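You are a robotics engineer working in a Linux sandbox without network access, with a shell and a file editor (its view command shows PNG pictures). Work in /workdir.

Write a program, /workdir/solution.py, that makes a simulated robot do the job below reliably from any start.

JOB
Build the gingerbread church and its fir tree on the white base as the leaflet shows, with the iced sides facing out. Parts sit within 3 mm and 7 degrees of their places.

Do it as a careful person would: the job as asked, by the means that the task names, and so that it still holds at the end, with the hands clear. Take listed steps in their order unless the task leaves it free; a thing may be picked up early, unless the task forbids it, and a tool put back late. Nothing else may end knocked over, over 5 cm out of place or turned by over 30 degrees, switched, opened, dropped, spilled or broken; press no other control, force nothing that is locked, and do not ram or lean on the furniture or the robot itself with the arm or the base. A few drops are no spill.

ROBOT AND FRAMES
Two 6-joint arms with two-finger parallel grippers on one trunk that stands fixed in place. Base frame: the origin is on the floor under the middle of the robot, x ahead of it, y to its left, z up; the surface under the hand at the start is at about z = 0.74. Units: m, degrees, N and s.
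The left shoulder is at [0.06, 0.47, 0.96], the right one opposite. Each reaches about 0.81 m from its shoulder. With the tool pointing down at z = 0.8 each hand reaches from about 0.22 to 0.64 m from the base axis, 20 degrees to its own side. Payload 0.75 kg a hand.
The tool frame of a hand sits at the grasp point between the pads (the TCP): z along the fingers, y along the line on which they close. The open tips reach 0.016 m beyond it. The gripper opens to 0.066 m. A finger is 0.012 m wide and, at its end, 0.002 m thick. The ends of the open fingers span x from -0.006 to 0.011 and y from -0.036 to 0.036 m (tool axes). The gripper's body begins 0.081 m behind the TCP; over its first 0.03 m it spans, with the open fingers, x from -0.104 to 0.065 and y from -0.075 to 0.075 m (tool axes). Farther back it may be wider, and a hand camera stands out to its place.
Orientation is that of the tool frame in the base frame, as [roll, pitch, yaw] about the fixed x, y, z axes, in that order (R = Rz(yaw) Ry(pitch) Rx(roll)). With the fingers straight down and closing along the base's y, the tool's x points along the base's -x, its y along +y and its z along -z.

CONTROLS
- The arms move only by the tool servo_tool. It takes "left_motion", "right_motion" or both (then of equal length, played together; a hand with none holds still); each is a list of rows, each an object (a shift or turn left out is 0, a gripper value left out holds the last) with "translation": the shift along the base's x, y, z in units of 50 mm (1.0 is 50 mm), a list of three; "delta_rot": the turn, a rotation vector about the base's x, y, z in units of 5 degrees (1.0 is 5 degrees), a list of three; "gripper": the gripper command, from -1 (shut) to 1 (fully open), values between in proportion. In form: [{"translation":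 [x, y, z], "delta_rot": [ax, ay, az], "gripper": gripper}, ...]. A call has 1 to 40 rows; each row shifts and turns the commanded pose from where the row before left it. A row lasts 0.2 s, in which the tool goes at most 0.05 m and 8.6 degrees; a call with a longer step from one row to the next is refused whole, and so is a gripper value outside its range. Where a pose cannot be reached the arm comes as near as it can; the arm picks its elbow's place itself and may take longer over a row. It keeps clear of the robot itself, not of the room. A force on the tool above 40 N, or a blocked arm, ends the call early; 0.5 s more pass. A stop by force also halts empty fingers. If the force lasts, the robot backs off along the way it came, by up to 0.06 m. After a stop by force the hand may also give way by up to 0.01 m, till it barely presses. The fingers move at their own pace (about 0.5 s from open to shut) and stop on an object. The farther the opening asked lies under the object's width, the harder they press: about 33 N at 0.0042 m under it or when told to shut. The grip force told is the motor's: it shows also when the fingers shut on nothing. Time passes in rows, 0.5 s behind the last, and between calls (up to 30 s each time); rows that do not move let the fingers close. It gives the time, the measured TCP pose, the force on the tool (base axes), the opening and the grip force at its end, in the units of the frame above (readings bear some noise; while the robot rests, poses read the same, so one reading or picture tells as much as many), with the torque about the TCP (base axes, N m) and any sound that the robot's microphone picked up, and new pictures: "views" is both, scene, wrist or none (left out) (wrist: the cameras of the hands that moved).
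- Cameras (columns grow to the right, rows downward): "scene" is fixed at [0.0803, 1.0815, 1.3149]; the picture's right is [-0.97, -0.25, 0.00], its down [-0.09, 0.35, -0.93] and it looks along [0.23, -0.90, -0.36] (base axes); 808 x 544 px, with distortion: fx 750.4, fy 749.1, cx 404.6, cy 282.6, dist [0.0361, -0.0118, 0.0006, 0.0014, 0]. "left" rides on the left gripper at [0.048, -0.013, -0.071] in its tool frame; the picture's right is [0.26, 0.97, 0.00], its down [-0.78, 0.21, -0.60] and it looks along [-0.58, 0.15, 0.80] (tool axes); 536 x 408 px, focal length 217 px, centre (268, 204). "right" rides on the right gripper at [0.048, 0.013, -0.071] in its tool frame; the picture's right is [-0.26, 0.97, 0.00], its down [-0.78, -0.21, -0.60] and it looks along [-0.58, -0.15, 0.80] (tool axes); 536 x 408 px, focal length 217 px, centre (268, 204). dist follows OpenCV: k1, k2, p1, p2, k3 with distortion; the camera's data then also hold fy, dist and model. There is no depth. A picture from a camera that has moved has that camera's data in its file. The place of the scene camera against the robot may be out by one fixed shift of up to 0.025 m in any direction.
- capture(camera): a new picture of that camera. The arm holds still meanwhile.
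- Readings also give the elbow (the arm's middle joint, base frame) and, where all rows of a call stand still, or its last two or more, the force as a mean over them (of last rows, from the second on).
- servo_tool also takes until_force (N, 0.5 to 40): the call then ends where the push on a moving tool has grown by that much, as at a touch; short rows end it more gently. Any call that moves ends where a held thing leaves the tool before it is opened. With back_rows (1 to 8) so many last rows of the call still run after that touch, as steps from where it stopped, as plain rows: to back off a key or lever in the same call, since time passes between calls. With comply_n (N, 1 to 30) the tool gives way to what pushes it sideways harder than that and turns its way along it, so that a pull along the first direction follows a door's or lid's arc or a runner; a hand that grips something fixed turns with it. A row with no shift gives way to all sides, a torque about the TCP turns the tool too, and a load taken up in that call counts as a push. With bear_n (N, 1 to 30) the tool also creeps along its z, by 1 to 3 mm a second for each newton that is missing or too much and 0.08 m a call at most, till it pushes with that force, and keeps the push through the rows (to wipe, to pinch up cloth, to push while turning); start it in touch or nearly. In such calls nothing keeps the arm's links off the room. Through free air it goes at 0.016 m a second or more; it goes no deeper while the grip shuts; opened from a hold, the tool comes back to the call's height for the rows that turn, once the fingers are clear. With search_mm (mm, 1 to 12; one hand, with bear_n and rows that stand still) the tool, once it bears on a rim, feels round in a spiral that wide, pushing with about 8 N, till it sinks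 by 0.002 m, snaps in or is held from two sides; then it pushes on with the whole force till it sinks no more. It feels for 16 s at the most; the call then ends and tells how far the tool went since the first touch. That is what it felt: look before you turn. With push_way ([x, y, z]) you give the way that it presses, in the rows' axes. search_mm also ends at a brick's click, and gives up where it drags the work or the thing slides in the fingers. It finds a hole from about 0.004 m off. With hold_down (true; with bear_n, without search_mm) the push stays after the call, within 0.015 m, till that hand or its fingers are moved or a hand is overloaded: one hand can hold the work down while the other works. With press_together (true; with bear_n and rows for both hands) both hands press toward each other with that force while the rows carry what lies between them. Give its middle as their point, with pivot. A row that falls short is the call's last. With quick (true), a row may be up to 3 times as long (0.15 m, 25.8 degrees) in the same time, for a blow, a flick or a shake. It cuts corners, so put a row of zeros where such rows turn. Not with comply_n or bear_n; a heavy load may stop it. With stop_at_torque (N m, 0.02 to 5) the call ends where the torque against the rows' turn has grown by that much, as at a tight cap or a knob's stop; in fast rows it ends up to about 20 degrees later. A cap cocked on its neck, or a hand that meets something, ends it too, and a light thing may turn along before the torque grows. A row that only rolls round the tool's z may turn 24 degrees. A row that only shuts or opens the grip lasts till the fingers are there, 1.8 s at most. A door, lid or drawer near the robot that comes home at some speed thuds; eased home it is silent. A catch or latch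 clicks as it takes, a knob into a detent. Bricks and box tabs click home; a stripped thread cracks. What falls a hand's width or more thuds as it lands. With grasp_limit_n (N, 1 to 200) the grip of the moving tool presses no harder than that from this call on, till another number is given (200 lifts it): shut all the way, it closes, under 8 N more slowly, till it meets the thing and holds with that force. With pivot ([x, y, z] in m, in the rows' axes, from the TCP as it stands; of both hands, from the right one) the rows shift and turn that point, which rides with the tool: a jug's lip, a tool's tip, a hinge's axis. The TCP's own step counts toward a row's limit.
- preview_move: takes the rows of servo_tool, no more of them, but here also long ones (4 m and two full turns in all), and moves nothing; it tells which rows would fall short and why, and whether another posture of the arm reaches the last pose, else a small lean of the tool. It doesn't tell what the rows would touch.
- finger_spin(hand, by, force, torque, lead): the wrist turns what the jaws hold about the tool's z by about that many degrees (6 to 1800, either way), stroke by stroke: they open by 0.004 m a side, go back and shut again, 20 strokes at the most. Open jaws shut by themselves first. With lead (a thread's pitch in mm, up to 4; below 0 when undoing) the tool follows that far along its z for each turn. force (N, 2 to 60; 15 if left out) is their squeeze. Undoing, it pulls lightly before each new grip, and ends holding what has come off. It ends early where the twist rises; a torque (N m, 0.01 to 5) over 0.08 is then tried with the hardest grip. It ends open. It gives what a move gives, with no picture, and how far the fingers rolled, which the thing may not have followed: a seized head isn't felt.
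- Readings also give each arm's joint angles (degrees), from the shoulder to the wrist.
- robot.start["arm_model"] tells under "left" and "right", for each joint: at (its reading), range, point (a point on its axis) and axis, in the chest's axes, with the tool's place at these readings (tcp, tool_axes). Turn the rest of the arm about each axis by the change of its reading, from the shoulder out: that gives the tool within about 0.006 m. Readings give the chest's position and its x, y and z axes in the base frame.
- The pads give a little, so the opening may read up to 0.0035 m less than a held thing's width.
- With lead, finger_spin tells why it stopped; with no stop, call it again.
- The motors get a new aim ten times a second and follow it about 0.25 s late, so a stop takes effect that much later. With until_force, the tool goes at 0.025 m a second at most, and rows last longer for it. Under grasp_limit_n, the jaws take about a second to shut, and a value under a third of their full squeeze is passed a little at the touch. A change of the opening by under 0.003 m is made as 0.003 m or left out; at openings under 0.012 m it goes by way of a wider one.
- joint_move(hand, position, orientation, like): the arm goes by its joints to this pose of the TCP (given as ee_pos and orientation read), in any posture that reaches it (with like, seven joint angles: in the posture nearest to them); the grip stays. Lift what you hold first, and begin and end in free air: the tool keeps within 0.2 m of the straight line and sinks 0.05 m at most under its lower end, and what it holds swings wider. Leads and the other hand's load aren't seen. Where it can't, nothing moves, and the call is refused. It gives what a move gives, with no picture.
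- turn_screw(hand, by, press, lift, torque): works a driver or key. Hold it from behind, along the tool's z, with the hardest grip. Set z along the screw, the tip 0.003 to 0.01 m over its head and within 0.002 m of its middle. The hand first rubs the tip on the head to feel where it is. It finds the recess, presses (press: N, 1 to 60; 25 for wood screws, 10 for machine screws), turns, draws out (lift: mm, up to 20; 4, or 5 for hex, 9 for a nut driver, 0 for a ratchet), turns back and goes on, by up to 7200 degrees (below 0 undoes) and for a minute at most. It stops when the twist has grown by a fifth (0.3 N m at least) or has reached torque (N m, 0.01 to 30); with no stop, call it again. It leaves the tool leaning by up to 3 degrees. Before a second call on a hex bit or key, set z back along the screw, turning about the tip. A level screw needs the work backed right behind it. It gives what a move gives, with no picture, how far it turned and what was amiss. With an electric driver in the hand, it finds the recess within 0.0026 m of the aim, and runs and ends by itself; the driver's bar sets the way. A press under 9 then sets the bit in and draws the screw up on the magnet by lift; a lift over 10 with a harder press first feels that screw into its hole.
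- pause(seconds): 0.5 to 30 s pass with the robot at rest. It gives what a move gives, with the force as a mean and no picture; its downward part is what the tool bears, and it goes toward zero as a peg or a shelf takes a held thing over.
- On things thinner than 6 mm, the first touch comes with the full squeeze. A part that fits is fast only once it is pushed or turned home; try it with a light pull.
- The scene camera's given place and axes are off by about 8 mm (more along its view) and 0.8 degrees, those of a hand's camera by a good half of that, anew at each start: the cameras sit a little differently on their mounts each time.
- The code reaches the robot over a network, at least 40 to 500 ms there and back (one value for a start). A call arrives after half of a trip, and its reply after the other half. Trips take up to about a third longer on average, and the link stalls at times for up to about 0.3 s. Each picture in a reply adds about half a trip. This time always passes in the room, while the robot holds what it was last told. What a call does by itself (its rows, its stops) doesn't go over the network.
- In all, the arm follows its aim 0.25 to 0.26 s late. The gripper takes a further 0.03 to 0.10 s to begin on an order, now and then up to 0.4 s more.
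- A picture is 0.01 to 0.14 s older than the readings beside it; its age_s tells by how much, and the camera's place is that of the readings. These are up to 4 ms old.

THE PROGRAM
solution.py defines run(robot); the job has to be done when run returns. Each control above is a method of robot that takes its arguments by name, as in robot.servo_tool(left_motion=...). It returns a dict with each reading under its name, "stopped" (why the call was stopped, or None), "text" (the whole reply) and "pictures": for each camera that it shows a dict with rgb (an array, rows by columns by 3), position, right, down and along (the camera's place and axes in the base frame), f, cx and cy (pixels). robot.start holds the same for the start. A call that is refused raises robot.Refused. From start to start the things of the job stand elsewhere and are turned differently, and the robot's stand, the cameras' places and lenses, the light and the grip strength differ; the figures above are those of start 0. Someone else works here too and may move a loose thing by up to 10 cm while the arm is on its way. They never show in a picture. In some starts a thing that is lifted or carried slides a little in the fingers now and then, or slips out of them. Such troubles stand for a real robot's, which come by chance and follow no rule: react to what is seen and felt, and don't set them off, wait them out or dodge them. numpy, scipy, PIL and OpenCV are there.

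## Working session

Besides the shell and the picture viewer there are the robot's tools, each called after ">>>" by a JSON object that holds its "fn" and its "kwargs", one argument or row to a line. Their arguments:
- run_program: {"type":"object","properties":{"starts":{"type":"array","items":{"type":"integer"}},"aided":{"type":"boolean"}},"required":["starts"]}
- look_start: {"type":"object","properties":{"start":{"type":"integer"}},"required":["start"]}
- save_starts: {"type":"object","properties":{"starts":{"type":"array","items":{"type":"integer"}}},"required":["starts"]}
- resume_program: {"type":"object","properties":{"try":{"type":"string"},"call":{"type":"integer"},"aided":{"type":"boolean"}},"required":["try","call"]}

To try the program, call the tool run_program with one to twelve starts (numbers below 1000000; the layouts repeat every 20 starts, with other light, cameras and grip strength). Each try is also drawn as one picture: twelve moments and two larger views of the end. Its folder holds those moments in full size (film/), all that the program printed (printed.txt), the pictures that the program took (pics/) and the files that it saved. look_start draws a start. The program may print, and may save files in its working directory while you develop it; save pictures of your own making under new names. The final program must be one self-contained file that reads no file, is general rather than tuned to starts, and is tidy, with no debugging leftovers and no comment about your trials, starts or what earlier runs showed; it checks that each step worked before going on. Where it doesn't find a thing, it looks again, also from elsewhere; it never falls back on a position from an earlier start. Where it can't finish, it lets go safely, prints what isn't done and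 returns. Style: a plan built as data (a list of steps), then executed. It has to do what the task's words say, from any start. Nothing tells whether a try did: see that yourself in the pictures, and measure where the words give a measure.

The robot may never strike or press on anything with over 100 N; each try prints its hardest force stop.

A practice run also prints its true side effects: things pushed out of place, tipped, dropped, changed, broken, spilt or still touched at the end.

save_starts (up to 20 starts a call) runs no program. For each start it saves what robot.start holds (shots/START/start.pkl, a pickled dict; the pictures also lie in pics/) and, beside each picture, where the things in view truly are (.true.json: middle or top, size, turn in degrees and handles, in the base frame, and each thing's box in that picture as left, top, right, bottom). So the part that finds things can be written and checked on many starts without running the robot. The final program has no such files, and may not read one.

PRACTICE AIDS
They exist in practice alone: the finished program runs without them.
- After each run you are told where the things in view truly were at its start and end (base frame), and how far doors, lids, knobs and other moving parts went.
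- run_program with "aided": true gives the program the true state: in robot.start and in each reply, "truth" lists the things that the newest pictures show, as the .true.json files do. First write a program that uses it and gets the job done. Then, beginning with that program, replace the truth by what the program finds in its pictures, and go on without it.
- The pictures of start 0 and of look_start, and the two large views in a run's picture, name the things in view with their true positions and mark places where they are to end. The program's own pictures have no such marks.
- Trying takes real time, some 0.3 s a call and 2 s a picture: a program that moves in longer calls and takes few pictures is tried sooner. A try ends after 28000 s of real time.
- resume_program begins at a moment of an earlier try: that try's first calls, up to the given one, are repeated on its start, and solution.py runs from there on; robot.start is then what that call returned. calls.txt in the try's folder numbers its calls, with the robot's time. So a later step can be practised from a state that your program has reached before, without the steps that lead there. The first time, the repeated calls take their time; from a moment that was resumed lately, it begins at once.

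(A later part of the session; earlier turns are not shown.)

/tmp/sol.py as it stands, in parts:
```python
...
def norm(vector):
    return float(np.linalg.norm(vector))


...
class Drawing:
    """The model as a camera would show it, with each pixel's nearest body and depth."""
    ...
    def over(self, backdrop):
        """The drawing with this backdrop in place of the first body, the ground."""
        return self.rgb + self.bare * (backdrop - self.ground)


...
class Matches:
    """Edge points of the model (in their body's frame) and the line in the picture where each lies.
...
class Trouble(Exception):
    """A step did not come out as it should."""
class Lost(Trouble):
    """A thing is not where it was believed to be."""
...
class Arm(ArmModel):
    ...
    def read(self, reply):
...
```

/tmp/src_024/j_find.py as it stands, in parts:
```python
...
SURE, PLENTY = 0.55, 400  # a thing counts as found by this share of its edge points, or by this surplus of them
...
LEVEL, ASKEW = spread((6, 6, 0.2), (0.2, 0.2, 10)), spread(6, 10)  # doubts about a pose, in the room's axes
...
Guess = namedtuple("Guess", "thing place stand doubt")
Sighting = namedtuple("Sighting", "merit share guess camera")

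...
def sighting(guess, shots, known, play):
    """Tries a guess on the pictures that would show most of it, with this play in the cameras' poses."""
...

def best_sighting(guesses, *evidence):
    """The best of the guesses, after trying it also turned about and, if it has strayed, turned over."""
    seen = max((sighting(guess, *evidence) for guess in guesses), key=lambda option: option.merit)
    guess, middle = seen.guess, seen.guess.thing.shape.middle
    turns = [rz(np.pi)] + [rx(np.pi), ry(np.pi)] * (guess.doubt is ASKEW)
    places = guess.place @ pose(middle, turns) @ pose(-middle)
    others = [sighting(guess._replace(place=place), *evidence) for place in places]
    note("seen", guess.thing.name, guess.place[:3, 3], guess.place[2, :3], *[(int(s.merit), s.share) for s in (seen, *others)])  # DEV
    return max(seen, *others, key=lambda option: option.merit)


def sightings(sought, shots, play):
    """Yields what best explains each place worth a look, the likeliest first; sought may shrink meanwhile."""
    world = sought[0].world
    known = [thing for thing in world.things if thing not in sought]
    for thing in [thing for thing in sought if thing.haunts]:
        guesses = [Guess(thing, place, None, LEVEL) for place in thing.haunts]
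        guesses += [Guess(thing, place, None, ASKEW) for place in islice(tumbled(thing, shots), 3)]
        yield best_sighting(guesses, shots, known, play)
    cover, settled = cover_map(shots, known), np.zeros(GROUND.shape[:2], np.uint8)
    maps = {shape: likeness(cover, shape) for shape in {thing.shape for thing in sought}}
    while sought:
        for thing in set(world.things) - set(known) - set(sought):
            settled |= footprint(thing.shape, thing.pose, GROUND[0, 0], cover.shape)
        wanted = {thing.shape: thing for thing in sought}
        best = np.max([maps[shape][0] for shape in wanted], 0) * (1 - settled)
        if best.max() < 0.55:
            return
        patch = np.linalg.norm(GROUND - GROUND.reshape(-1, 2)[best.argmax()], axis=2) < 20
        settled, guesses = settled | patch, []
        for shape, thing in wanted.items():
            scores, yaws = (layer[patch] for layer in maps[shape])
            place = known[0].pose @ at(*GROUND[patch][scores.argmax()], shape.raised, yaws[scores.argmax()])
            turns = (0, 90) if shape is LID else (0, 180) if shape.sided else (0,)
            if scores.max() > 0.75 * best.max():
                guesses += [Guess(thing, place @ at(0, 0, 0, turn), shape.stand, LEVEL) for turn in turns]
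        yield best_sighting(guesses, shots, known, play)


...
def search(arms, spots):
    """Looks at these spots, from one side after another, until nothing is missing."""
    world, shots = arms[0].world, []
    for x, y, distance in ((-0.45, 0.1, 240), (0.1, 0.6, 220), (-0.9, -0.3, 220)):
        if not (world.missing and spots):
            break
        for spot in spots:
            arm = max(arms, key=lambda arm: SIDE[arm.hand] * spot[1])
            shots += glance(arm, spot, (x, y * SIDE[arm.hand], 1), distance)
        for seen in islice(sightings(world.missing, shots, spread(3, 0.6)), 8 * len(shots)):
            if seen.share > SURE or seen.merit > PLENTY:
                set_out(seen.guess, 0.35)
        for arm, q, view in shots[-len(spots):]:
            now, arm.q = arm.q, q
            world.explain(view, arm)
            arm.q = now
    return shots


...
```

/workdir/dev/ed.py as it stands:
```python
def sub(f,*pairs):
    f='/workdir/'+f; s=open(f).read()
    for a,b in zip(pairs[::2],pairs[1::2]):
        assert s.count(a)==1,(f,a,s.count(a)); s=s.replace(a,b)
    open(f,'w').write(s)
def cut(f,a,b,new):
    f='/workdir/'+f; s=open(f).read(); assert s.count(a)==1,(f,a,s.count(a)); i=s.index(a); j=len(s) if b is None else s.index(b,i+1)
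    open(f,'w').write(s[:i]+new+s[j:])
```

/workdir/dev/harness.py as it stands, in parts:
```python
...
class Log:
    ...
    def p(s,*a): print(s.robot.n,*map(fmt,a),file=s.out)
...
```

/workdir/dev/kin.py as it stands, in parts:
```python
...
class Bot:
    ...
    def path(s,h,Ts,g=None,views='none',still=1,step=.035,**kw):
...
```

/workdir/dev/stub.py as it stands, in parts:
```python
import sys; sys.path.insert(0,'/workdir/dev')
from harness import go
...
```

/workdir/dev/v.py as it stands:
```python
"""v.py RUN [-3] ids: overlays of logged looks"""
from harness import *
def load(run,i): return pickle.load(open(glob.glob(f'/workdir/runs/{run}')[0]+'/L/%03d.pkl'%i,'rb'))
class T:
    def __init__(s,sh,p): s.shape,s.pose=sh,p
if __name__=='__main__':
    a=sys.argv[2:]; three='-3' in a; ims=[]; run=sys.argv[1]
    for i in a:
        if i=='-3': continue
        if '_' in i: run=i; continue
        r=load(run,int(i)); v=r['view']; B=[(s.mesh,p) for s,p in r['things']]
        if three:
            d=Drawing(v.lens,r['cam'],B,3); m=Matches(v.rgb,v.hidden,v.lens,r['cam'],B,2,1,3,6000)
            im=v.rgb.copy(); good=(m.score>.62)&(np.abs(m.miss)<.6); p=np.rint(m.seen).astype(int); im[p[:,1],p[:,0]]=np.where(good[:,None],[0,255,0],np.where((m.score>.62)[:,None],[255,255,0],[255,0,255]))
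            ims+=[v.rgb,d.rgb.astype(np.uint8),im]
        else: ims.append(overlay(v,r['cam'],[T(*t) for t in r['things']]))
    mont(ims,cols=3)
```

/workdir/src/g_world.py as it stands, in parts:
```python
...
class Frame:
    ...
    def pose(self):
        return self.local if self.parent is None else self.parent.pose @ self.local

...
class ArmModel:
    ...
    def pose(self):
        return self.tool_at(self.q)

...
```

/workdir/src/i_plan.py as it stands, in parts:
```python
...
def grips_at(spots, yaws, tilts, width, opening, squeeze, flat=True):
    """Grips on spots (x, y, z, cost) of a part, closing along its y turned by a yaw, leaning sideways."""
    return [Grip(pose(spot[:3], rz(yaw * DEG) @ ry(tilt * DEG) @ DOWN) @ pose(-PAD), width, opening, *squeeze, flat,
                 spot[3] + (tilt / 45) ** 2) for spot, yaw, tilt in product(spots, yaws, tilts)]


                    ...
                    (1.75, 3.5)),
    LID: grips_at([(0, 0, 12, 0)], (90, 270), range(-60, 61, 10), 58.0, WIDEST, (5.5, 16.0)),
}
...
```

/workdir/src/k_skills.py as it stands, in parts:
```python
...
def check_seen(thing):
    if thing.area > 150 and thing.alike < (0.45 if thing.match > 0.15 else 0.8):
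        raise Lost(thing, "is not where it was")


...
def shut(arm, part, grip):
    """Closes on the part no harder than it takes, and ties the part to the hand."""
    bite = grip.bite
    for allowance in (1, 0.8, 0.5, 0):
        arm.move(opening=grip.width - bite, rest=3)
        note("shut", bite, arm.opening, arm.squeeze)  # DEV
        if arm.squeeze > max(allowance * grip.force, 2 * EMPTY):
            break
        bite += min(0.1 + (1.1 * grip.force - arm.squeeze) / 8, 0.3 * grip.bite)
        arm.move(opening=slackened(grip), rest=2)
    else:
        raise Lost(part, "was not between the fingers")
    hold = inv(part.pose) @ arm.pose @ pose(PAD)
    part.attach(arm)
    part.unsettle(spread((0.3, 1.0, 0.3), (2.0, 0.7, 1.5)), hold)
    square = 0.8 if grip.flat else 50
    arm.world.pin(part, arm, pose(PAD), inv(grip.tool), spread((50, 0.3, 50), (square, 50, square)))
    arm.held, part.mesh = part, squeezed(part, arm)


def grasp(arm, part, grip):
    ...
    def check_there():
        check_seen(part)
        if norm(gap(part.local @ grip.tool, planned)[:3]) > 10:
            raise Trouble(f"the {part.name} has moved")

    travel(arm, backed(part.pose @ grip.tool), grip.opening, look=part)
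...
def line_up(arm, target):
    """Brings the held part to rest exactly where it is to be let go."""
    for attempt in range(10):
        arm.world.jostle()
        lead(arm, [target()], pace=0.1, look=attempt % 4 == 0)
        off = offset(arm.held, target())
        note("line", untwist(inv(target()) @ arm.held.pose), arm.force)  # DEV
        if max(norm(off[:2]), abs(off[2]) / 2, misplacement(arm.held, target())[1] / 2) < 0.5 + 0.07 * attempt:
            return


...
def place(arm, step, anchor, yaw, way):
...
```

View /tmp/m.png

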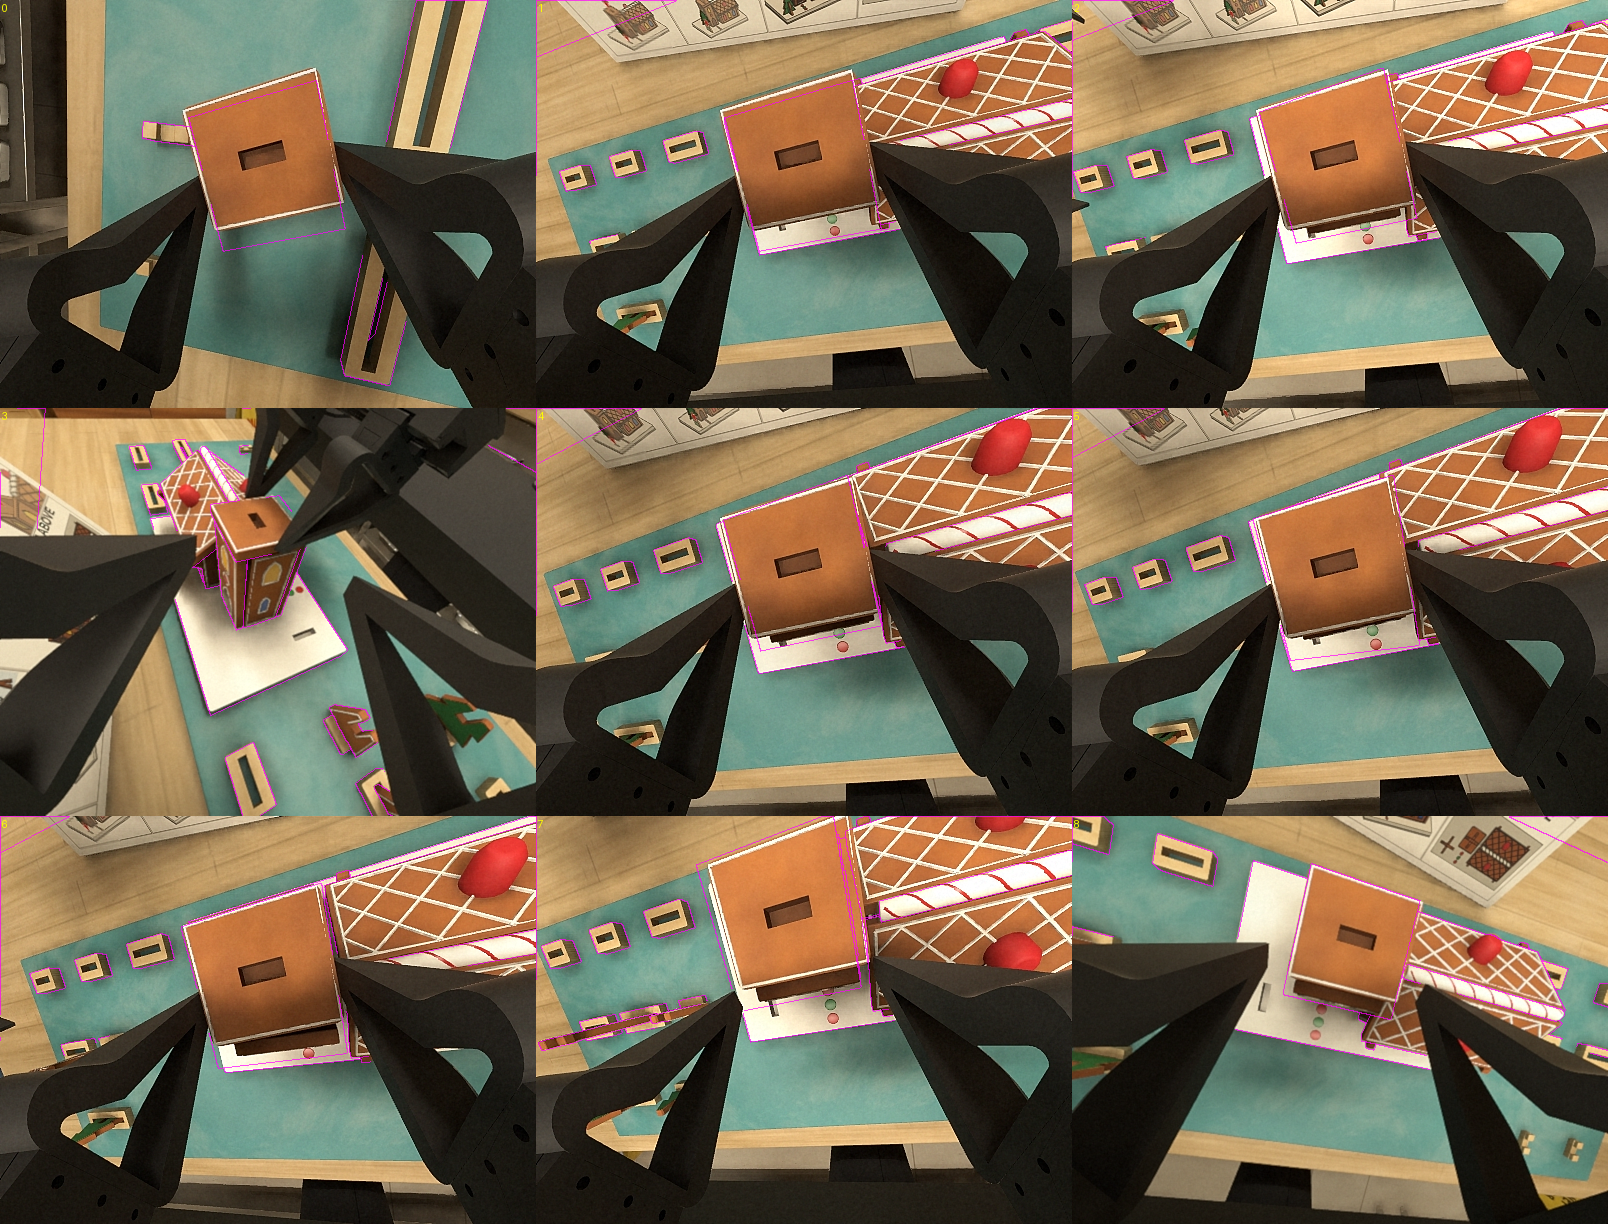

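```bash
cd /workdir && grep -n "seen tower lid" runs/0{18,19,2?}_*/out.txt | cut -c1-170; head -50 runs/026_start9/out.txt | cut -c1-150;  python dev/v.py 026_start9 -3 102
```

```text
runs/019_start22/out.txt:23:12 seen tower lid [ 342.1 -343.2  747.9] 382 0.85 383 0.86
runs/019_start32/out.txt:35:11 seen tower lid [ 363.5 -336.4  749.5] 620 0.83 619 0.83
runs/020_start25/out.txt:21:12 seen tower lid [ 413.5 -314.3  748.1] [ 0. -0.  1.] 626 0.80 623 0.80
runs/020_start25/out.txt:671:421 seen tower lid [ 406.9 -221.7  762.3] [-0.2  0.1 -1. ] -223 0.00 -228 0.00 -49 0.30 -49 0.30
runs/020_start25/out.txt:672:421 seen tower lid [ 407.6 -224.8  746.4] [-0.  0.  1.] 378 0.77 375 0.76
runs/020_start40/out.txt:17:10 seen tower lid [ 378.5 -344.3  748.3] [-0. -0.  1.] 711 0.87 717 0.87
runs/020_start40/out.txt:1234:562 seen tower lid [ 416.8 -255.3  747.9] [ 0.3 -0.2  0.9] -80 0.27 34 0.39 -247 0.00 -247 0.00
runs/020_start40/out.txt:1235:562 seen tower lid [ 416.8 -253.4  751.6] [-0. -0.  1.] -107 0.25 -101 0.25
runs/020_start40/out.txt:1236:562 seen tower lid [ 215.  -397.5  752. ] [ 0. -0.  1.] -244 0.04 -243 0.05
runs/020_start40/out.txt:1237:562 seen tower lid [ 416.2 -254.3  751.7] [-0. -0.  1.] -129 0.23 -99 0.25
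runs/020_start40/out.txt:1238:562 seen tower lid [ 215.  -402.5  752. ] [ 0. -0.  1.] -210 0.06 -207 0.06
runs/020_start40/out.txt:1239:562 seen tower lid [ 214.9 -395.   752. ] [ 0. -0.  1.] -251 0.04 -245 0.04
runs/020_start40/out.txt:1240:562 seen tower lid [ 380.  -505.   752.3] [-0.  0.  1.] -134 0.00 -134 0.00
runs/020_start40/out.txt:1241:562 seen tower lid [ 215.  -420.   752.1] [ 0. -0.  1.] -216 0.05 -222 0.05
runs/020_start40/out.txt:1242:562 seen tower lid [ 417.6 -253.3  751.6] [-0. -0.  1.] -107 0.25 -100 0.25
runs/020_start40/out.txt:1243:562 seen tower lid [ 460.  -510.   752.4] [-0. -0.  1.] -103 0.00 -102 0.00
runs/020_start40/out.txt:1244:562 seen tower lid [ 416.9 -253.4  751.6] [-0. -0.  1.] -102 0.25 -103 0.25
runs/020_start40/out.txt:1245:562 seen tower lid [ 215.  -440.   752.1] [ 0. -0.  1.] -175 0.08 -177 0.08
runs/020_start40/out.txt:1246:562 seen tower lid [ 555.1 -205.1  751.5] [0. 0. 1.] -143 0.03 -146 0.02
runs/020_start40/out.txt:1247:562 seen tower lid [ 462.5 -510.   752.4] [-0. -0.  1.] -108 0.00 -107 0.00
runs/020_start40/out.txt:1248:562 seen tower lid [ 482.5 -510.   752.4] [-0.  0.  1.] -124 0.00 -121 0.00
runs/020_start40/out.txt:1249:562 seen tower lid [ 215.2 -375.   751.9] [ 0. -0.  1.] -250 0.00 -248 0.01
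runs/020_start40/out.txt:1252:564 seen tower lid [ 419.5 -255.8  760. ] [0.  0.5 0.9] 839 0.86 839 0.86 -477 0.02 -477 0.02
runs/020_start40/out.txt:1256:566 seen tower lid [ 419.4 -255.8  760.4] [0.  0.5 0.9] 384 0.85 387 0.85
runs/020_start40/out.txt:1260:568 seen tower lid [ 419.4 -255.7  760.2] [-0.  -0.5  0.9] 403 0.86 401 0.86
runs/021_start23/out.txt:20:10 seen tower lid [ 365.3 -453.7  749. ] [-0. -0.  1.] 470 0.86 470 0.86
runs/021_start33/out.txt:17:10 seen tower lid [ 422.7 -445.7  748.5] [-0.  0.  1.] 629 0.90 636 0.90
runs/023_start33/out.txt:17:10 seen tower lid [ 429.9 -444.3  751.4] [ 0. -0.  1.] 638 0.90 635 0.90
runs/023_start45/out.txt:22:11 seen tower lid [ 413.2 -314.4  749.3] [0. 0. 1.] 629 0.79 627 0.79
runs/023_start45/out.txt:317:303 seen tower lid [338.5  85.8 767.1] [ 0.1 -0.  -1. ] -365 0.03 -370 0.03 -214 0.20 -214 0.20
runs/023_start45/out.txt:318:303 seen tower lid [337.   83.9 749.3] [ 0. -0.  1.] 726 0.91 727 0.91
runs/024_start46/out.txt:19:10 seen tower lid [ 352.9 -294.7  749.2] [0. 0. 1.] 462 0.80 462 0.80
runs/024_start52/out.txt:33:11 seen tower lid [ 362.3 -337.4  748.3] [ 0. -0.  1.] 303 0.60 297 0.59
runs/026_start7/out.txt:24:12 seen tower lid [ 372.7 -181.8  749. ] [-0. -0.  1.] 610 0.88 609 0.88
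runs/026_start9/out.txt:24:9 seen tower lid [ 457.4 -262.5  749.5] [-0. -0.  1.] -154 0.12 -151 0.12
runs/026_start9/out.txt:31:9 seen tower lid [ 457.5 -317.6  749.5] [0. 0. 1.] -155 0.10 -156 0.10
runs/026_start9/out.txt:35:9 seen tower lid [ 457.6 -310.2  749.5] [0. 0. 1.] -155 0.11 -161 0.10
runs/026_start9/out.txt:36:9 seen tower lid [ 453.7 -292.   749.5] [-0.  0.  1.] -76 0.23 -68 0.25
runs/026_start9/out.txt:38:9 seen tower lid [ 217.5 -265.   749.5] [-0. -0.  1.] -520 0.00 -527 0.00
runs/026_start9/out.txt:39:9 seen tower lid [ 217.5 -245.   749.5] [-0.  0.  1.] -422 0.00 -443 0.00
runs/026_start9/out.txt:40:9 seen tower lid [ 457.4 -260.   749.5] [0. 0. 1.] -167 0.10 -164 0.11
runs/026_start9/out.txt:43:9 seen tower lid [312.5 415.  749.5] [-0. -0.  1.] -388 0.00 -392 0.00
runs/026_start9/out.txt:44:9 seen tower lid [539.9 170.7 749.5] [-0. -0.  1.] -263 0.04 -265 0.03
runs/026_start9/out.txt:45:9 seen tower lid [542.6 260.1 749.5] [-0.  0.  1.] -167 0.05 -168 0.05
runs/026_start9/out.txt:48:9 seen tower lid [ 364.7 -345.4  749.5] [ 0. -0.  1.] 120 0.80 118 0.80
runs/026_start9/out.txt:341:269 seen tower lid [471.5  -7.3 876.4] [-0.  0.  1.] 306 0.47 331 0.48 -356 0.15 -356 0.15
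runs/026_start9/out.txt:342:269 seen tower lid [472.5   2.5 749.7] [ 0. -0.  1.] -14 0.00 -14 0.00
runs/026_start9/out.txt:343:269 seen tower lid [465.    5.  749.7] [ 0. -0.  1.] -14 0.00 -14 0.00
runs/026_start9/out.txt:344:269 seen tower lid [222.1 100.3 749.7] [-0. -0.  1.] -366 0.01 -354 0.01
runs/026_start9/out.txt:345:269 seen tower lid [475.    2.5 749.7] [ 0. -0.  1.] -14 0.00 -14 0.00
runs/026_start9/out.txt:346:269 seen tower lid [222.3 103.5 749.7] [-0.  0.  1.] -360 0.00 -388 0.00
runs/026_start9/out.txt:347:269 seen tower lid [472.5   5.  749.7] [ 0. -0.  1.] -14 0.00 -14 0.00
runs/026_start9/out.txt:348:269 seen tower lid [ 624.9 -187.6  749.7] [-0. -0.  1.] -182 0.00 -188 0.00
runs/026_start9/out.txt:349:269 seen tower lid [ 220.  -132.3  749.7] [0. 0. 1.] -124 0.00 -125 0.00
runs/026_start9/out.txt:350:269 seen tower lid [597.3 -41.1 749.7] [-0. -0.  1.] -295 0.06 -284 0.07
runs/026_start9/out.txt:355:273 seen tower lid [465.4   1.4 877.2] [-0.5 -0.6 -0.6] -234 0.11 -189 0.13 -594 0.13 -594 0.13
runs/026_start9/out.txt:356:273 seen tower lid [470.    2.5 749.6] [ 0. -0.  1.] -14 0.00 -14 0.00
runs/026_start9/out.txt:357:273 seen tower lid [467.5   5.  749.6] [ 0. -0.  1.] -14 0.00 -14 0.00
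runs/026_start9/out.txt:358:273 seen tower lid [ 600.  -357.5  749.6] [0. 0. 1.] -183 0.00 -184 0.00
runs/026_start9/out.txt:359:273 seen tower lid [ 225.  -245.   749.5] [ 0. -0.  1.] -129 0.00 -127 0.00
runs/026_start9/out.txt:360:273 seen tower lid [ 225.  -242.5  749.5] [ 0. -0.  1.] -126 0.00 -131 0.00
runs/026_start9/out.txt:361:273 seen tower lid [ 225.  -247.5  749.5] [ 0. -0.  1.] -129 0.00 -130 0.00
runs/026_start9/out.txt:362:273 seen tower lid [ 225.  -222.5  749.5] [ 0. -0.  1.] -189 0.00 -189 0.00
runs/026_start9/out.txt:363:273 seen tower lid [425.3 253.9 749.6] [-0. -0.  1.] -287 0.03 -298 0.01
runs/026_start9/out.txt:364:273 seen tower lid [217.5 122.4 749.6] [0. 0. 1.] -341 0.00 -327 0.00
runs/026_start9/out.txt:365:273 seen tower lid [ 225.  -267.5  749.5] [ 0. -0.  1.] -117 0.00 -114 0.00
runs/026_start9/out.txt:366:273 seen tower lid [225.   45.1 749.5] [0. 0. 1.] -332 0.01 -336 0.01
runs/026_start9/out.txt:367:273 seen tower lid [ 597.6 -189.8  749.6] [0. 0. 1.] -174 0.01 -174 0.01
runs/026_start9/out.txt:368:273 seen tower lid [315.3 312.9 749.6] [-0. -0.  1.] -307 0.04 -307 0.03
runs/026_start9/out.txt:369:273 seen tower lid [ 600.  -355.   749.6] [ 0. -0.  1.] -184 0.00 -189 0.00
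runs/026_start9/out.txt:370:273 seen tower lid [ 600.  -327.5  749.6] [ 0. -0.  1.] -205 0.00 -205 0.00
runs/026_start9/out.txt:371:273 seen tower lid [ 225.  -202.4  749.5] [ 0. -0.  1.] -207 0.01 -199 0.01
runs/026_start9/out.txt:372:273 seen tower lid [ 600.  -312.4  749.6] [ 0. -0.  1.] -201 0.00 -202 0.00
runs/026_start9/out.txt:373:273 seen tower lid [225.   12.4 749.5] [ 0. -0.  1.] -374 0.00 -375 0.00
runs/026_start9/out.txt:374:273 seen tower lid [ 442.5 -132.5  749.6] [0. 0. 1.] -14 0.00 -14 0.00
runs/026_start9/out.txt:375:273 seen tower lid [597.5 -29.9 749.6] [0. 0. 1.] -433 0.03 -417 0.03
runs/026_start9/out.txt:376:273 seen tower lid [ 600.  -287.4  749.6] [ 0. -0.  1.] -182 0.00 -184 0.00
runs/026_start9/out.txt:377:273 seen tower lid [ 598.8 -150.5  749.6] [ 0. -0.  1.] -137 0.10 -131 0.10
runs/026_start9/out.txt:382:278 seen tower lid [471.3   1.4 875.9] [-0. -0.  1.] 1273 0.75 1276 0.75 -410 0.14 -410 0.14
runs/026_start9/out.txt:388:284 seen tower lid [471.5   1.4 875.8] [-0.  0.  1.] 925 0.73 958 0.75
runs/026_start9/out.txt:394:290 seen tower lid [471.6   1.3 875.6] [ 0. -0.  1.] 1097 0.80 1102 0.81
runs/026_start9/out.txt:400:296 seen tower lid [471.7   1.2 875.6] [-0.  0.  1.] 1128 0.82 1127 0.81
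1 #0 l t1/3 mat 1 0.00 0 0.00 | 0.65
2 #1 r t2/5 mat 1 0.00 0 0.00 | 0.65
2 seen base [448.9 -56.9 748. ] [ 0. -0.  1.] 586 0.78 168 0.50
2 #2 l t2/6 base 1312 0.81 22303 0.99 | 0.81
2 seen base [449.6 -51.4 748.3] [ 0. -0.  1.] 552 0.70 -35 0.33
2 seen base [447.5 -51.2 748.3] [ 0. -0.  1.] 549 0.70 -27 0.33
2 seen base [449.8 -53.4 748.3] [ 0. -0.  1.] 550 0.70 -35 0.33
3 #3 r t8/15 base 1802 0.96 25437 0.99 | 0.96
3 seen base [456.6 -50.4 748.3] [-0. -0.  1.] 1084 0.94 -11 0.34
3 #4 r t8/17 base 1797 0.96 25414 0.99 | 0.95
4 #5 r t12/22 base 1464 0.70 24040 0.99 | 0.70
5 #6 r t13/25 base 1413 0.67 23601 0.99 | 0.67
6 #7 l t15/29 base 2007 0.94 39854 0.99 | 0.93
7 #8 l t18/33 base 1089 0.79 14278 0.99 | 0.77
8 #9 l t21/38 base 216 0.99 2318 1.00 | 0.95
9 #10 l t24/43 base 276 0.72 8259 1.00 | 0.70
9 seen peppermint stick [ 299.7 -377.8  762.4] [-0.  0.  1.] 376 0.80 375 0.80
9 seen roof [301.7  43.3 749.5] [-0. -0.  1.] 2461 0.95 2464 0.95
9 seen fir tree foot [316.3 213.3 749.5] [0. 0. 1.] 446 0.87 444 0.86
9 seen fir tree top [314.6 312.6 749.4] [0. 0. 1.] 394 0.90 399 0.91
9 seen roof [ 303.  -146.9  749.5] [-0. -0.  1.] 4180 0.95 4183 0.96
9 seen spire foot [425.5 174.3 749.4] [0. 0. 1.] 454 0.84 444 0.82
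9 seen spire top [424.6 249.1 749.5] [0. 0. 1.] 976 0.88 978 0.88
9 seen tower lid [ 457.4 -262.5  749.5] [-0. -0.  1.] -154 0.12 -151 0.12
9 seen wide tower wall [424.4 329.4 749.4] [0. 0. 1.] 782 0.82 211 0.53
9 seen narrow tower wall [527.5 345.  749.5] [-0. -0.  1.] 528 0.84 157 0.67
9 seen wide tower wall [530.5 170.  749.4] [-0. -0.  1.] 1291 0.90 253 0.62
9 seen narrow tower wall [528.1 260.3 749.4] [ 0. -0.  1.] 820 0.91 116 0.53
9 seen long wall [ 444.2 -281.1  749.5] [-0. -0.  1.] 847 0.85 204 0.58
9 seen gable wall [ 533.4 -265.   749.5] [ 0. -0.  1.] 1014 0.87 287 0.62
9 seen tower lid [ 457.5 -317.6  749.5] [0. 0. 1.] -155 0.10 -156 0.10
9 seen gable wall [ 533.1 -407.5  749.5] [-0. -0.  1.] 697 0.89 166 0.58
9 seen long wall [424.5 202.8 749.4] [ 0. -0.  1.] -305 0.20 -577 0.13
9 seen long wall [428.1 355.3 749.4] [-0.  0.  1.] -354 0.17 -390 0.09
9 seen tower lid [ 457.6 -310.2  749.5] [0. 0. 1.] -155 0.11 -161 0.10
9 seen tower lid [ 453.7 -292.   749.5] [-0.  0.  1.] -76 0.23 -68 0.25
9 seen long wall [315.4 239.  749.5] [0. 0. 1.] -210 0.18 -421 0.13
9 seen tower lid [ 217.5 -265.   749.5] [-0. -0.  1.] -520 0.00 -527 0.00
9 seen tower lid [ 217.5 -245.   749.5] [-0.  0.  1.] -422 0.00 -443 0.00
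9 seen tower lid [ 457.4 -260.   749.5] [0. 0. 1.] -167 0.10 -164 0.11
9 seen long wall [424.6 234.7 749.5] [-0. -0.  1.] -209 0.25 -623 0.13
9 seen long wall [315.6 199.9 749.5] [-0.  0.  1.] -337 0.11 -574 0.09
9 seen tower lid [312.5 415.  749.5] [-0. -0.  1.] -388 0.00 -392 0.00
9 seen tower lid [539.9 170.7 749.5] [-0. -0.  1.] -263 0.04 -265 0.03
9 seen tower lid [542.6 260.1 749.5] [-0.  0.  1.] -167 0.05 -168 0.05
9 seen long wall [315.  323.6 749.4] [0. 0. 1.] -22 0.33 -253 0.18
9 seen long wall [424.3 264.8 749.5] [ 0. -0.  1.] -114 0.29 -407 0.20
9 seen tower lid [ 364.7 -345.4  749.5] [ 0. -0.  1.] 120 0.80 118 0.80
9 seen long wall [ 232.5 -255.   749.5] [ 0. -0.  1.] -609 0.00 -1036 0.00
9 seen long wall [ 462.4 -337.4  749.5] [-0.  0.  1.] -277 0.00 -324 0.01
```

View /tmp/m.png

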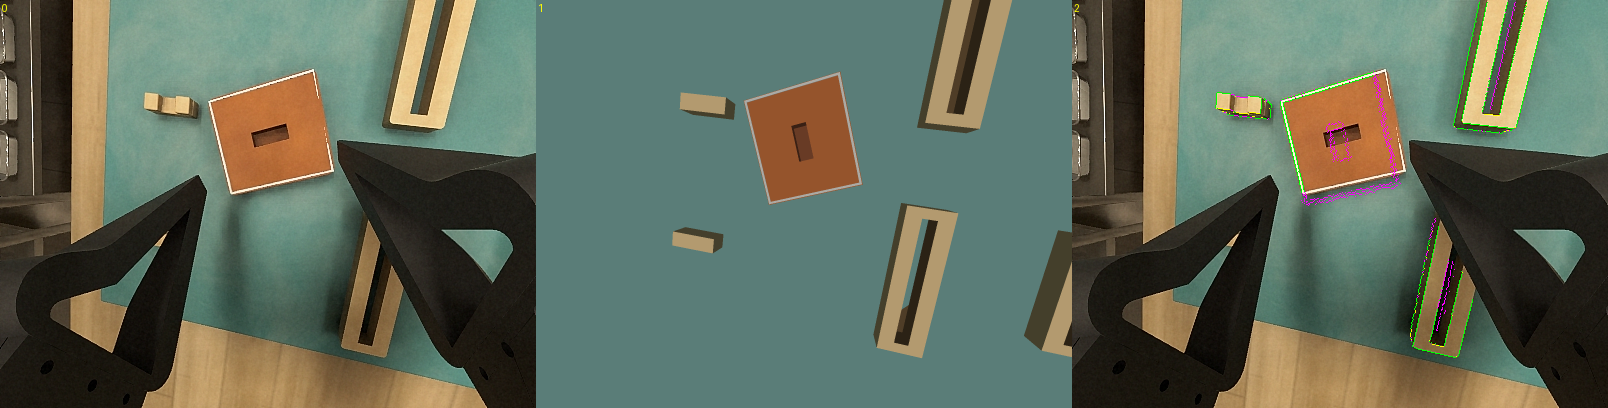

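```bash
cd /workdir && cat > dev/t60.py <<'E'
import glob,re,numpy as np
R=[];G=[]
for f in sorted(glob.glob('runs/0[12][0-9]_*/out.txt')):
    if int(f[5:8])<18: continue
    L=open(f).read().split('\n'); first=True
    for i,l in enumerate(L):
        if 'STEP' in l: first=False
        m=re.match(r'\d+ seen ([a-z ]+)\[.*\] (.*)',l)
        if m and first:
            v=np.array(m[2].split(),float).reshape(-1,2); v=v[np.argsort(-v[:,0])]
            if v[0,1]>.55 or v[0,0]>400: R.append((v[0,0],v[0,1],v[1,0],f[5:16],m[1]))
        if ' grasp [' in l:
            for j in (i-2,i-1):
                if ' #' not in L[j]: continue
                h=L[j].split('|')[0].split(); G.append((float(h[-3]),int(h[-4]),float(h[-1]),j-i,f[5:16],h[1],' '.join(h[4:-4])))
print(len(R))
for r in sorted(R)[:22]: print(*r)
print(len(G))
for r in sorted(G)[:25]: print(*r)
E
python dev/t60.py; grep -h -B3 -A0 " shut " runs/02[1-6]_*/out.txt | grep -E " shut " | awk '{print $3, int($4*2)/2}' | sort | uniq -c | sort -k2,2n -k3,3n | awk '{printf "%s:%s(%s) ",$2,$3,$1}'
```

```text
232
120.0 0.8 118.0 026_start9/ tower lid 
135.0 0.7 131.0 024_start46 spire top 
152.0 0.78 57.0 024_start46 wide tower wall 
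169.0 0.84 168.0 021_start23 fir tree foot 
172.0 0.75 171.0 020_start40 peppermint stick 
186.0 0.7 185.0 019_start22 peppermint stick 
196.0 0.85 196.0 021_start23 fir tree top 
207.0 0.67 204.0 024_start46 spire foot 
216.0 0.67 213.0 023_start45 peppermint stick 
224.0 0.72 223.0 024_start52 peppermint stick 
229.0 0.79 227.0 021_start33 spire foot 
239.0 0.77 237.0 023_start33 spire foot 
250.0 0.85 249.0 019_start32 fir tree foot 
272.0 0.8 271.0 026_start7/ peppermint stick 
274.0 0.72 273.0 020_start25 peppermint stick 
282.0 0.83 281.0 021_start23 peppermint stick 
288.0 0.8 287.0 024_start46 peppermint stick 
299.0 0.57 -57.0 023_start45 base 
299.0 0.78 56.0 020_start25 base 
302.0 0.58 -56.0 023_start45 base 
302.0 0.58 -56.0 023_start45 base 
303.0 0.6 297.0 024_start52 tower lid 
566
0.0 0 0.0 -2 019_start32 #160 fir tree top
0.0 0 0.0 -2 019_start32 #166 fir tree top
0.0 0 0.5 -1 019_start32 #161 fir tree top
0.0 8 0.29 -1 019_start32 #167 fir tree top
0.0 409 1.0 -2 020_start25 #199 peppermint stick
0.0 1073 0.84 -1 026_start9/ #103 tower lid
0.02 226 0.85 -1 021_start33 #215 narrow tower wall
0.04 129 0.92 -2 021_start33 #214 narrow tower wall
0.11 380 0.99 -2 020_start25 #235 fir tree foot
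0.14 498 0.9 -1 020_start25 #236 fir tree foot
0.16 396 0.96 -1 018_start1/ #119 fir tree foot
0.2 461 0.98 -1 024_start46 #143 fir tree foot
0.23 229 0.98 -2 021_start23 #143 spire foot
0.28 1609 0.97 -1 020_start25 #29 gable wall
0.29 127 0.91 -1 020_start40 #260 fir tree foot
0.29 1330 0.95 -1 024_start46 #123 tower lid
0.3 427 0.98 -1 021_start23 #144 spire foot
0.31 68 1.0 -2 023_start33 #156 spire foot
0.31 345 0.96 -2 024_start46 #150 spire foot
0.31 444 0.99 -1 020_start40 #254 fir tree foot
0.32 590 0.97 -1 018_start1/ #126 spire foot
0.33 529 0.95 -1 024_start46 #172 spire top
0.34 556 0.98 -1 020_start40 #275 spire foot
0.35 217 0.73 -1 020_start40 #88 narrow tower wall
0.35 371 0.97 -1 024_start52 #204 fir tree foot
1.35:7(3) 1.35:7.5(3) 1.75:8.5(3) 1.75:9(3) 1.75:9.5(4) 1.75:11(1) 1.75:11.5(1) 2.12:9(1) 2.14:9(1) 3.10:5.5(1) 3.10:6.5(65) 3.10:7(22) 3.10:7.5(5) 3.45:7(2) 3.46:7(2) 3.49:6.5(1) 3.51:6.5(1) 3.53:7(1) 3.54:6.5(2) 3.55:7(1) 3.56:6.5(1) 3.56:7(2) 3.61:6.5(1) 3.66:6.5(1) 3.83:7(1) 4.01:7(1) 4.03:5(1) 4.03:6.5(6) 4.03:7(6) 4.30:17.5(1) 4.30:18(3) 4.30:18.5(13) 4.30:19(4) 4.38:7(1) 4.39:6.5(1) 4.46:6.5(1) 4.49:6.5(1) 4.65:18.5(1) 4.66:18(1) 4.71:19(1) 4.76:18.5(1) 4.78:17.5(1) 4.78:18.5(1) 4.78:19(1) 4.79:18(2) 4.79:19(2) 4.81:18.5(1) 4.96:3(1) 4.96:7(2) 5.00:19(1) 5.03:18.5(1) 5.14:18.5(1) 5.24:19(1) 5.50:53(1) 5.50:53.5(1) 5.50:55(5) 5.50:55.5(6) 5.50:60.5(1) 5.89:2.5(1) 5.91:55.5(1) 5.94:55(2) 6.03:55(1) 6.04:55(1) 6.10:55(1) 6.11:55.5(1) 7.15:50.5(1) 7.15:51(1) 8.80:49(2) 10.45:47(1) 10.45:47.5(1) 
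```

```bash
cd /workdir && cat > dev/z.py <<'E'
"""z.py RUN ids: zoomed three-way views around the focus"""
from v import *
ims=[]
for i in sys.argv[1:]:
    if '_' in i: run=i; continue
    r=load(run,int(i)); v=r['view']; B=[(s.mesh,p) for s,p in r['things']]
    d=Drawing(v.lens,r['cam'],B,3); m=Matches(v.rgb,v.hidden,v.lens,r['cam'],B,2,1,3,6000)
    im=v.rgb.copy(); good=(m.score>.62)&(np.abs(m.miss)<.6); p=np.rint(m.seen).astype(int); im[p[:,1],p[:,0]]=np.where(good[:,None],[0,255,0],np.where((m.score>.62)[:,None],[255,255,0],[255,0,255]))
    px=np.argwhere((d.owner==r['focus'])&~v.hidden); c=(px.min(0)+px.max(0))//2; h=max(40,np.ptp(px,axis=0).max()//2+15)
    for x in (v.rgb,d.rgb.astype(np.uint8),im):
        x=np.pad(x,((h,h),(h,h),(0,0)))[c[0]:c[0]+2*h,c[1]:c[1]+2*h]; ims.append(cv2.resize(x,(330,330),interpolation=cv2.INTER_CUBIC))
cv2.imwrite('/tmp/m.png',np.vstack([np.hstack((ims+[ims[0]*0]*3)[k:k+6]) for k in range(0,len(ims),6)])[...,::-1])
E
python dev/z.py 024_start46 143 123 021_start23 144 024_start52 204
```

```text
(no output)
```

View /tmp/m.png

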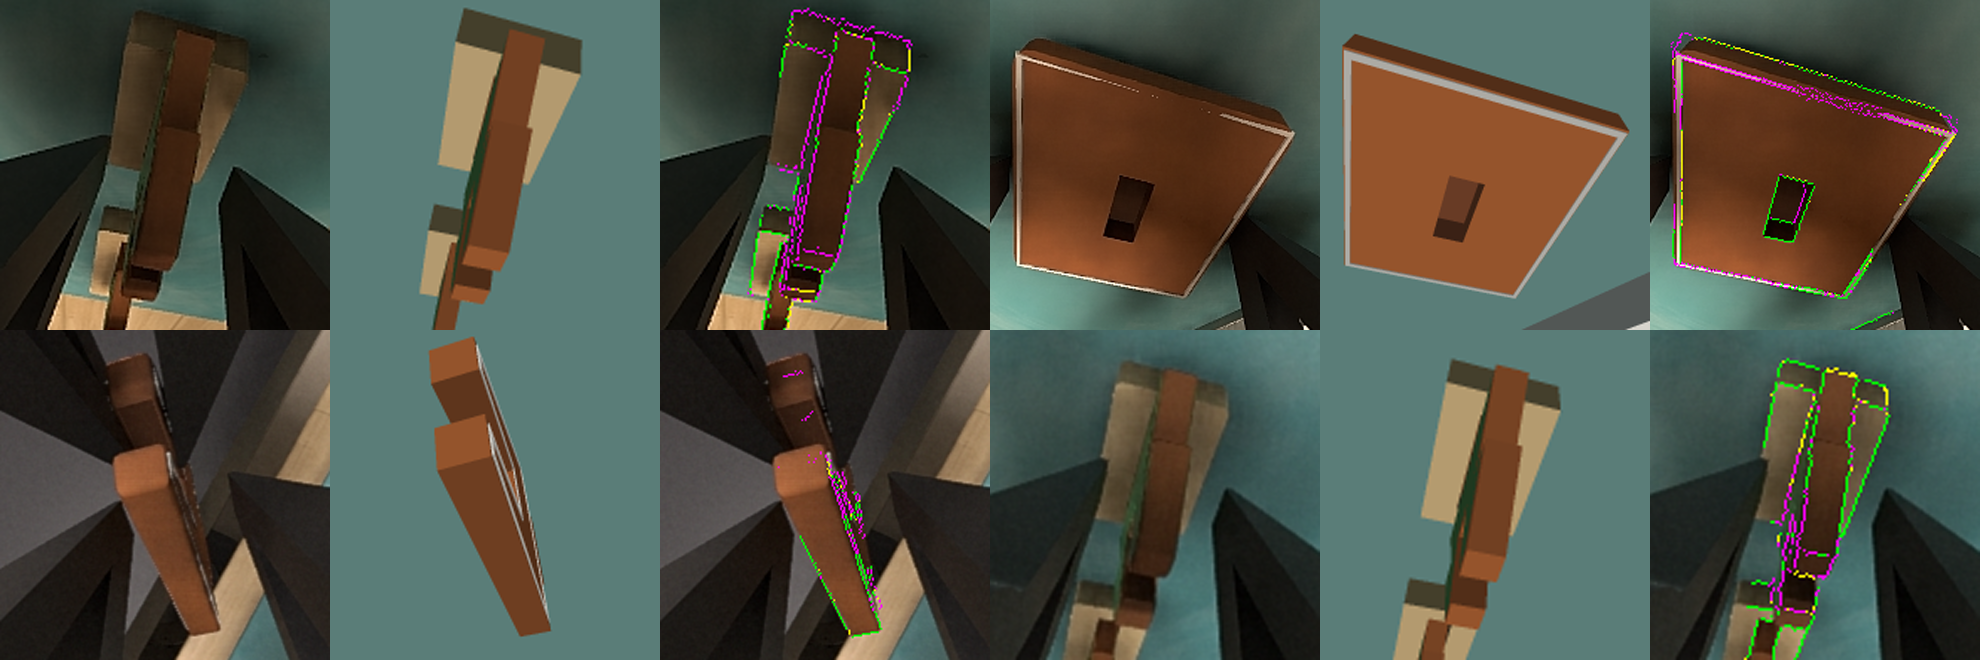

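```bash
cd /workdir && cat > /tmp/e.py <<'E'
import sys; sys.path.insert(0,'/workdir/dev')
from ed import *
sub('src/j_find.py','''Sighting = namedtuple("Sighting", "merit share guess camera")''',
'''Sighting = namedtuple("Sighting", "merit share guess camera lead", defaults=[0])  # lead: in merit, over any rival''',
'''    for x, y, distance in ((-0.45, 0.1, 240), (0.1, 0.6, 220), (-0.9, -0.3, 220)):''',
'''    for x, y, distance, lead in ((-0.45, 0.1, 240, 140), (0.1, 0.6, 220, 100), (-0.9, -0.3, 220, 0)):''',
'''            if seen.share > SURE or seen.merit > PLENTY:''','''            if (seen.share > SURE or seen.merit > PLENTY) and seen.lead >= lead:''')
cut('src/j_find.py','def best_sighting','def sightings','''def rivals(one, other):
    """Whether two guesses differ by more than a turn that leaves the thing looking the same."""
    shape, along = one.thing.shape, one.place[:3, 0] @ other.place[:3, 0]
    return other.thing.shape is not shape or (along if shape.sided else abs(along)) < 0.7


def best_sighting(guesses, *evidence):
    """The best of the guesses, after trying it also turned about and, if it has strayed, turned over."""
    options = [sighting(guess, *evidence) for guess in guesses]
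    guess = max(options, key=lambda option: option.merit).guess
    middle, turns = guess.thing.shape.middle, [rz(np.pi)] + [rx(np.pi), ry(np.pi)] * (guess.doubt is ASKEW)
    places = guess.place @ pose(middle, turns) @ pose(-middle)
    options += [sighting(guess._replace(place=place), *evidence) for place in places]
    best = max(options, key=lambda option: option.merit)
    second = max([0] + [option.merit for option in options if rivals(best.guess, option.guess)])
    note("seen", guess.thing.name, guess.place[:3, 3], guess.place[2, :3], int(best.merit), best.share, int(second))  # DEV
    return best._replace(lead=best.merit - second)


''')
sub('src/k_skills.py','''        raise Lost(part, "was not between the fingers")
''','''        raise Lost(part, "was not between the fingers")
    if arm.opening > grip.width + 2:
        raise Lost(part, "does not lie between the fingers as it should")
''','''        check_seen(part)
        if norm(gap(part.local''','''        check_seen(part)
        if part.edges > 600 and part.match < 0.05:
            raise Lost(part, "does not lie as it seemed to")
        if norm(gap(part.local''',
'''        if max(norm(off[:2]), abs(off[2]) / 2,''','''        if norm(off) > (5 if attempt else 8):
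            raise Trouble(f"the {arm.held.name} does not line up with its place")
        if max(norm(off[:2]), abs(off[2]) / 2,''')
sub('src/i_plan.py','''    LID: grips_at([(0, 0, 12, 0)], (90, 270), range(-60, 61, 10), 58.0, WIDEST, (5.5, 16.0)),''',
'''    LID: [grip for yaw, width, cost in ((90, 58.0, 0), (0, 64.0, 15))
          for grip in grips_at([(0, 0, 12, cost)], (yaw, yaw + 180), range(-60, 61, 10), width, WIDEST, (5.5, 16.0))],''')
E
python /tmp/e.py; cat dev/t22.py; ls dev shots | tr '\n' ' '; python - <<'E'
import glob,re,numpy as np
R=[]
for f in sorted(glob.glob('/workdir/runs/02[3-9]_*/out.txt')):
    prev=False
    for l in open(f):
        if ' line [' in l:
            v=np.array(l.split('[')[1].split('|')[0].split(),float); R.append((np.linalg.norm(v),prev,f[14:26],l.strip())); prev=True
        elif ' #' not in l: prev=False
for r in sorted(R)[::-1][:25]: print(*r[1:])
print(len(R))
E
```

```text
from harness import *
from fake import Fake
for s in map(int,sys.argv[1:]):
    f=Fake(s); w=World(); A=[Arm(f,w,h) for h in SIDE]; furnish(w,OFF[s],lidof(s)); A[0].other,A[1].other=A[::-1]; w.mat.extent=np.array([[241,-505],[569,389]])+OFF[s][:2]
    print('==',s,OFF[s][:2]); line=[]
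    for st in PLAN:
        an=next(t for t in w.things if t.shape is st.anchor); P=[t for t in w.things if t.shape is st.shape and not t.placed]; t0=time.time()
        try:
            m=best_transfer(A,P,ways_of(st,an)); p=m.part; line.append('%.1f'%m.cost)
            if m.cost>3: print('  ',fmt(m),'%.1fs'%(time.time()-t0))
        except Trouble as e: p=P[0]; print('  ',e)
        p.put(an,an.pose@st.place,spread(1,1)); p.placed=True
    print(*line)
dev: P.json V.pkl W.pkl __pycache__ armfit.py ba.py boot.py build.py cmp44.py common.py ed.py ev.py ev2.py fake.py fin.py fing.pkl fing.py fing2.py fing3.pkl fing3.py harness.py kin.py lg.sh mont.py plot.py pmodel.py r1.py r2.py ramp11.pkl ramp4.pkl rect.py s.sh show.py slides.py slides2.py slides3.py stub.py survey.py t1.py t10.py t11.py t12.py t13.py t14.py t15.py t16.py t17.py t18.py t19.py t2.py t20.py t21.py t22.py t23.py t24.py t25.py t26.py t27.py t28.py t29.py t3.py t30.py t31.py t32.py t33.py t34.py t35.py t36.py t37.py t38.py t39.py t4.py t40.py t41.py t42.py t43.py t44.py t45.py t46.py t47.py t5.py t50.py t51.py t52.py t53.py t54.py t55.py t56.py t57.py t58.py t59.py t6.py t60.py t7.py t8.py t9.py v.py z.py  shots: 0 1 10 11 12 13 14 15 16 17 18 19 2 23 3 33 4 45 46 5 52 6 7 8 9 True 023_start33/ 303 line [11.04 1.44 10.90 | -0.30 -3.28 -0.40]
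True 026_start9/o 242 line [-2.03 -5.28 11.04 | -0.73 -0.69 -0.76] [ 8.6 11.2  4. ]
True 026_start9/o 243 line [-0.95 -6.52 9.90 | -1.03 -0.31 0.26] [ -6.8 -10.7  11.8]
True 026_start9/o 244 line [0.06 -4.39 9.27 | -0.93 -0.13 0.47] [-3.6 -5.6 12.8]
True 026_start9/o 241 line [-2.04 4.00 9.20 | -3.40 2.89 -3.43] [ -8.4 -13.3  -0.7]
False 024_start46/ 376 line [2.59 0.79 9.26 | 1.33 -5.07 -0.53] [ 0.4 -0.1 -4.4]
True 026_start9/o 245 line [0.79 -3.56 8.51 | -1.04 -0.34 0.45] [ 3.6  4.2 17.6]
True 026_start9/o 246 line [3.09 0.83 6.64 | -0.73 -0.17 0.47] [-2.6 -2.  16.5]
True 026_start7/o 186 line [0.45 1.48 4.53 | -0.16 -0.22 0.30] [-2.3 -1.4 -4.8]
False 024_start52/ 462 line [2.53 0.51 -3.36 | 0.04 -0.08 -0.19] [ 1.7 -0.8 -4.6]
False 024_start46/ 262 line [-1.78 0.79 3.70 | -0.65 -0.64 0.76] [-11.9 -12.5  -0.3]
False 023_start45/ 258 line [0.33 -1.10 3.72 | -0.21 -0.33 -0.39]
False 023_start33/ 300 line [-2.87 -1.14 -1.66 | -0.60 0.01 -0.18]
False 024_start52/ 512 line [0.45 0.06 -3.27 | -0.27 0.19 -0.21] [ 4.9 -2.6 -4.2]
True 024_start52/ 349 line [0.33 -2.15 2.25 | -0.18 -0.08 -0.10] [ 0.4  0.5 -5.5]
True 024_start52/ 466 line [2.00 -0.06 -2.30 | -0.07 0.16 0.29] [-7.4  6.3 -0.8]
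False 024_start52/ 317 line [-1.82 -2.37 0.07 | -0.43 0.97 0.23] [ 17.5 -10.3  -1.3]
False 024_start52/ 413 line [-0.33 2.92 0.38 | -0.06 -0.24 0.48] [ 6.  -5.2 -4.2]
True 024_start52/ 377 line [-0.12 -1.23 2.69 | -0.04 -0.20 0.25] [-4.8 -5.7 -2.4]
True 024_start52/ 318 line [1.27 2.61 0.53 | -0.15 0.38 -0.25] [-11.6   7.7  -0.1]
True 024_start52/ 373 line [1.09 -1.00 2.48 | -0.46 -0.60 -0.06] [15.2 14.6 -1.7]
False 024_start46/ 328 line [-1.36 -1.72 1.85 | -1.99 0.45 0.03] [-7.9  7.8  0.5]
True 024_start52/ 414 line [-0.81 -2.29 0.96 | -0.07 -0.13 0.20] [ 8.8 -7.5 -2.6]
True 024_start52/ 356 line [-1.22 0.65 -2.20 | 0.35 -0.01 0.01] [ 0.  -1.8  5. ]
True 024_start52/ 350 line [-0.31 -1.43 2.04 | -0.00 0.05 -0.01] [ 0.2 -1.2  3.5]
149
```

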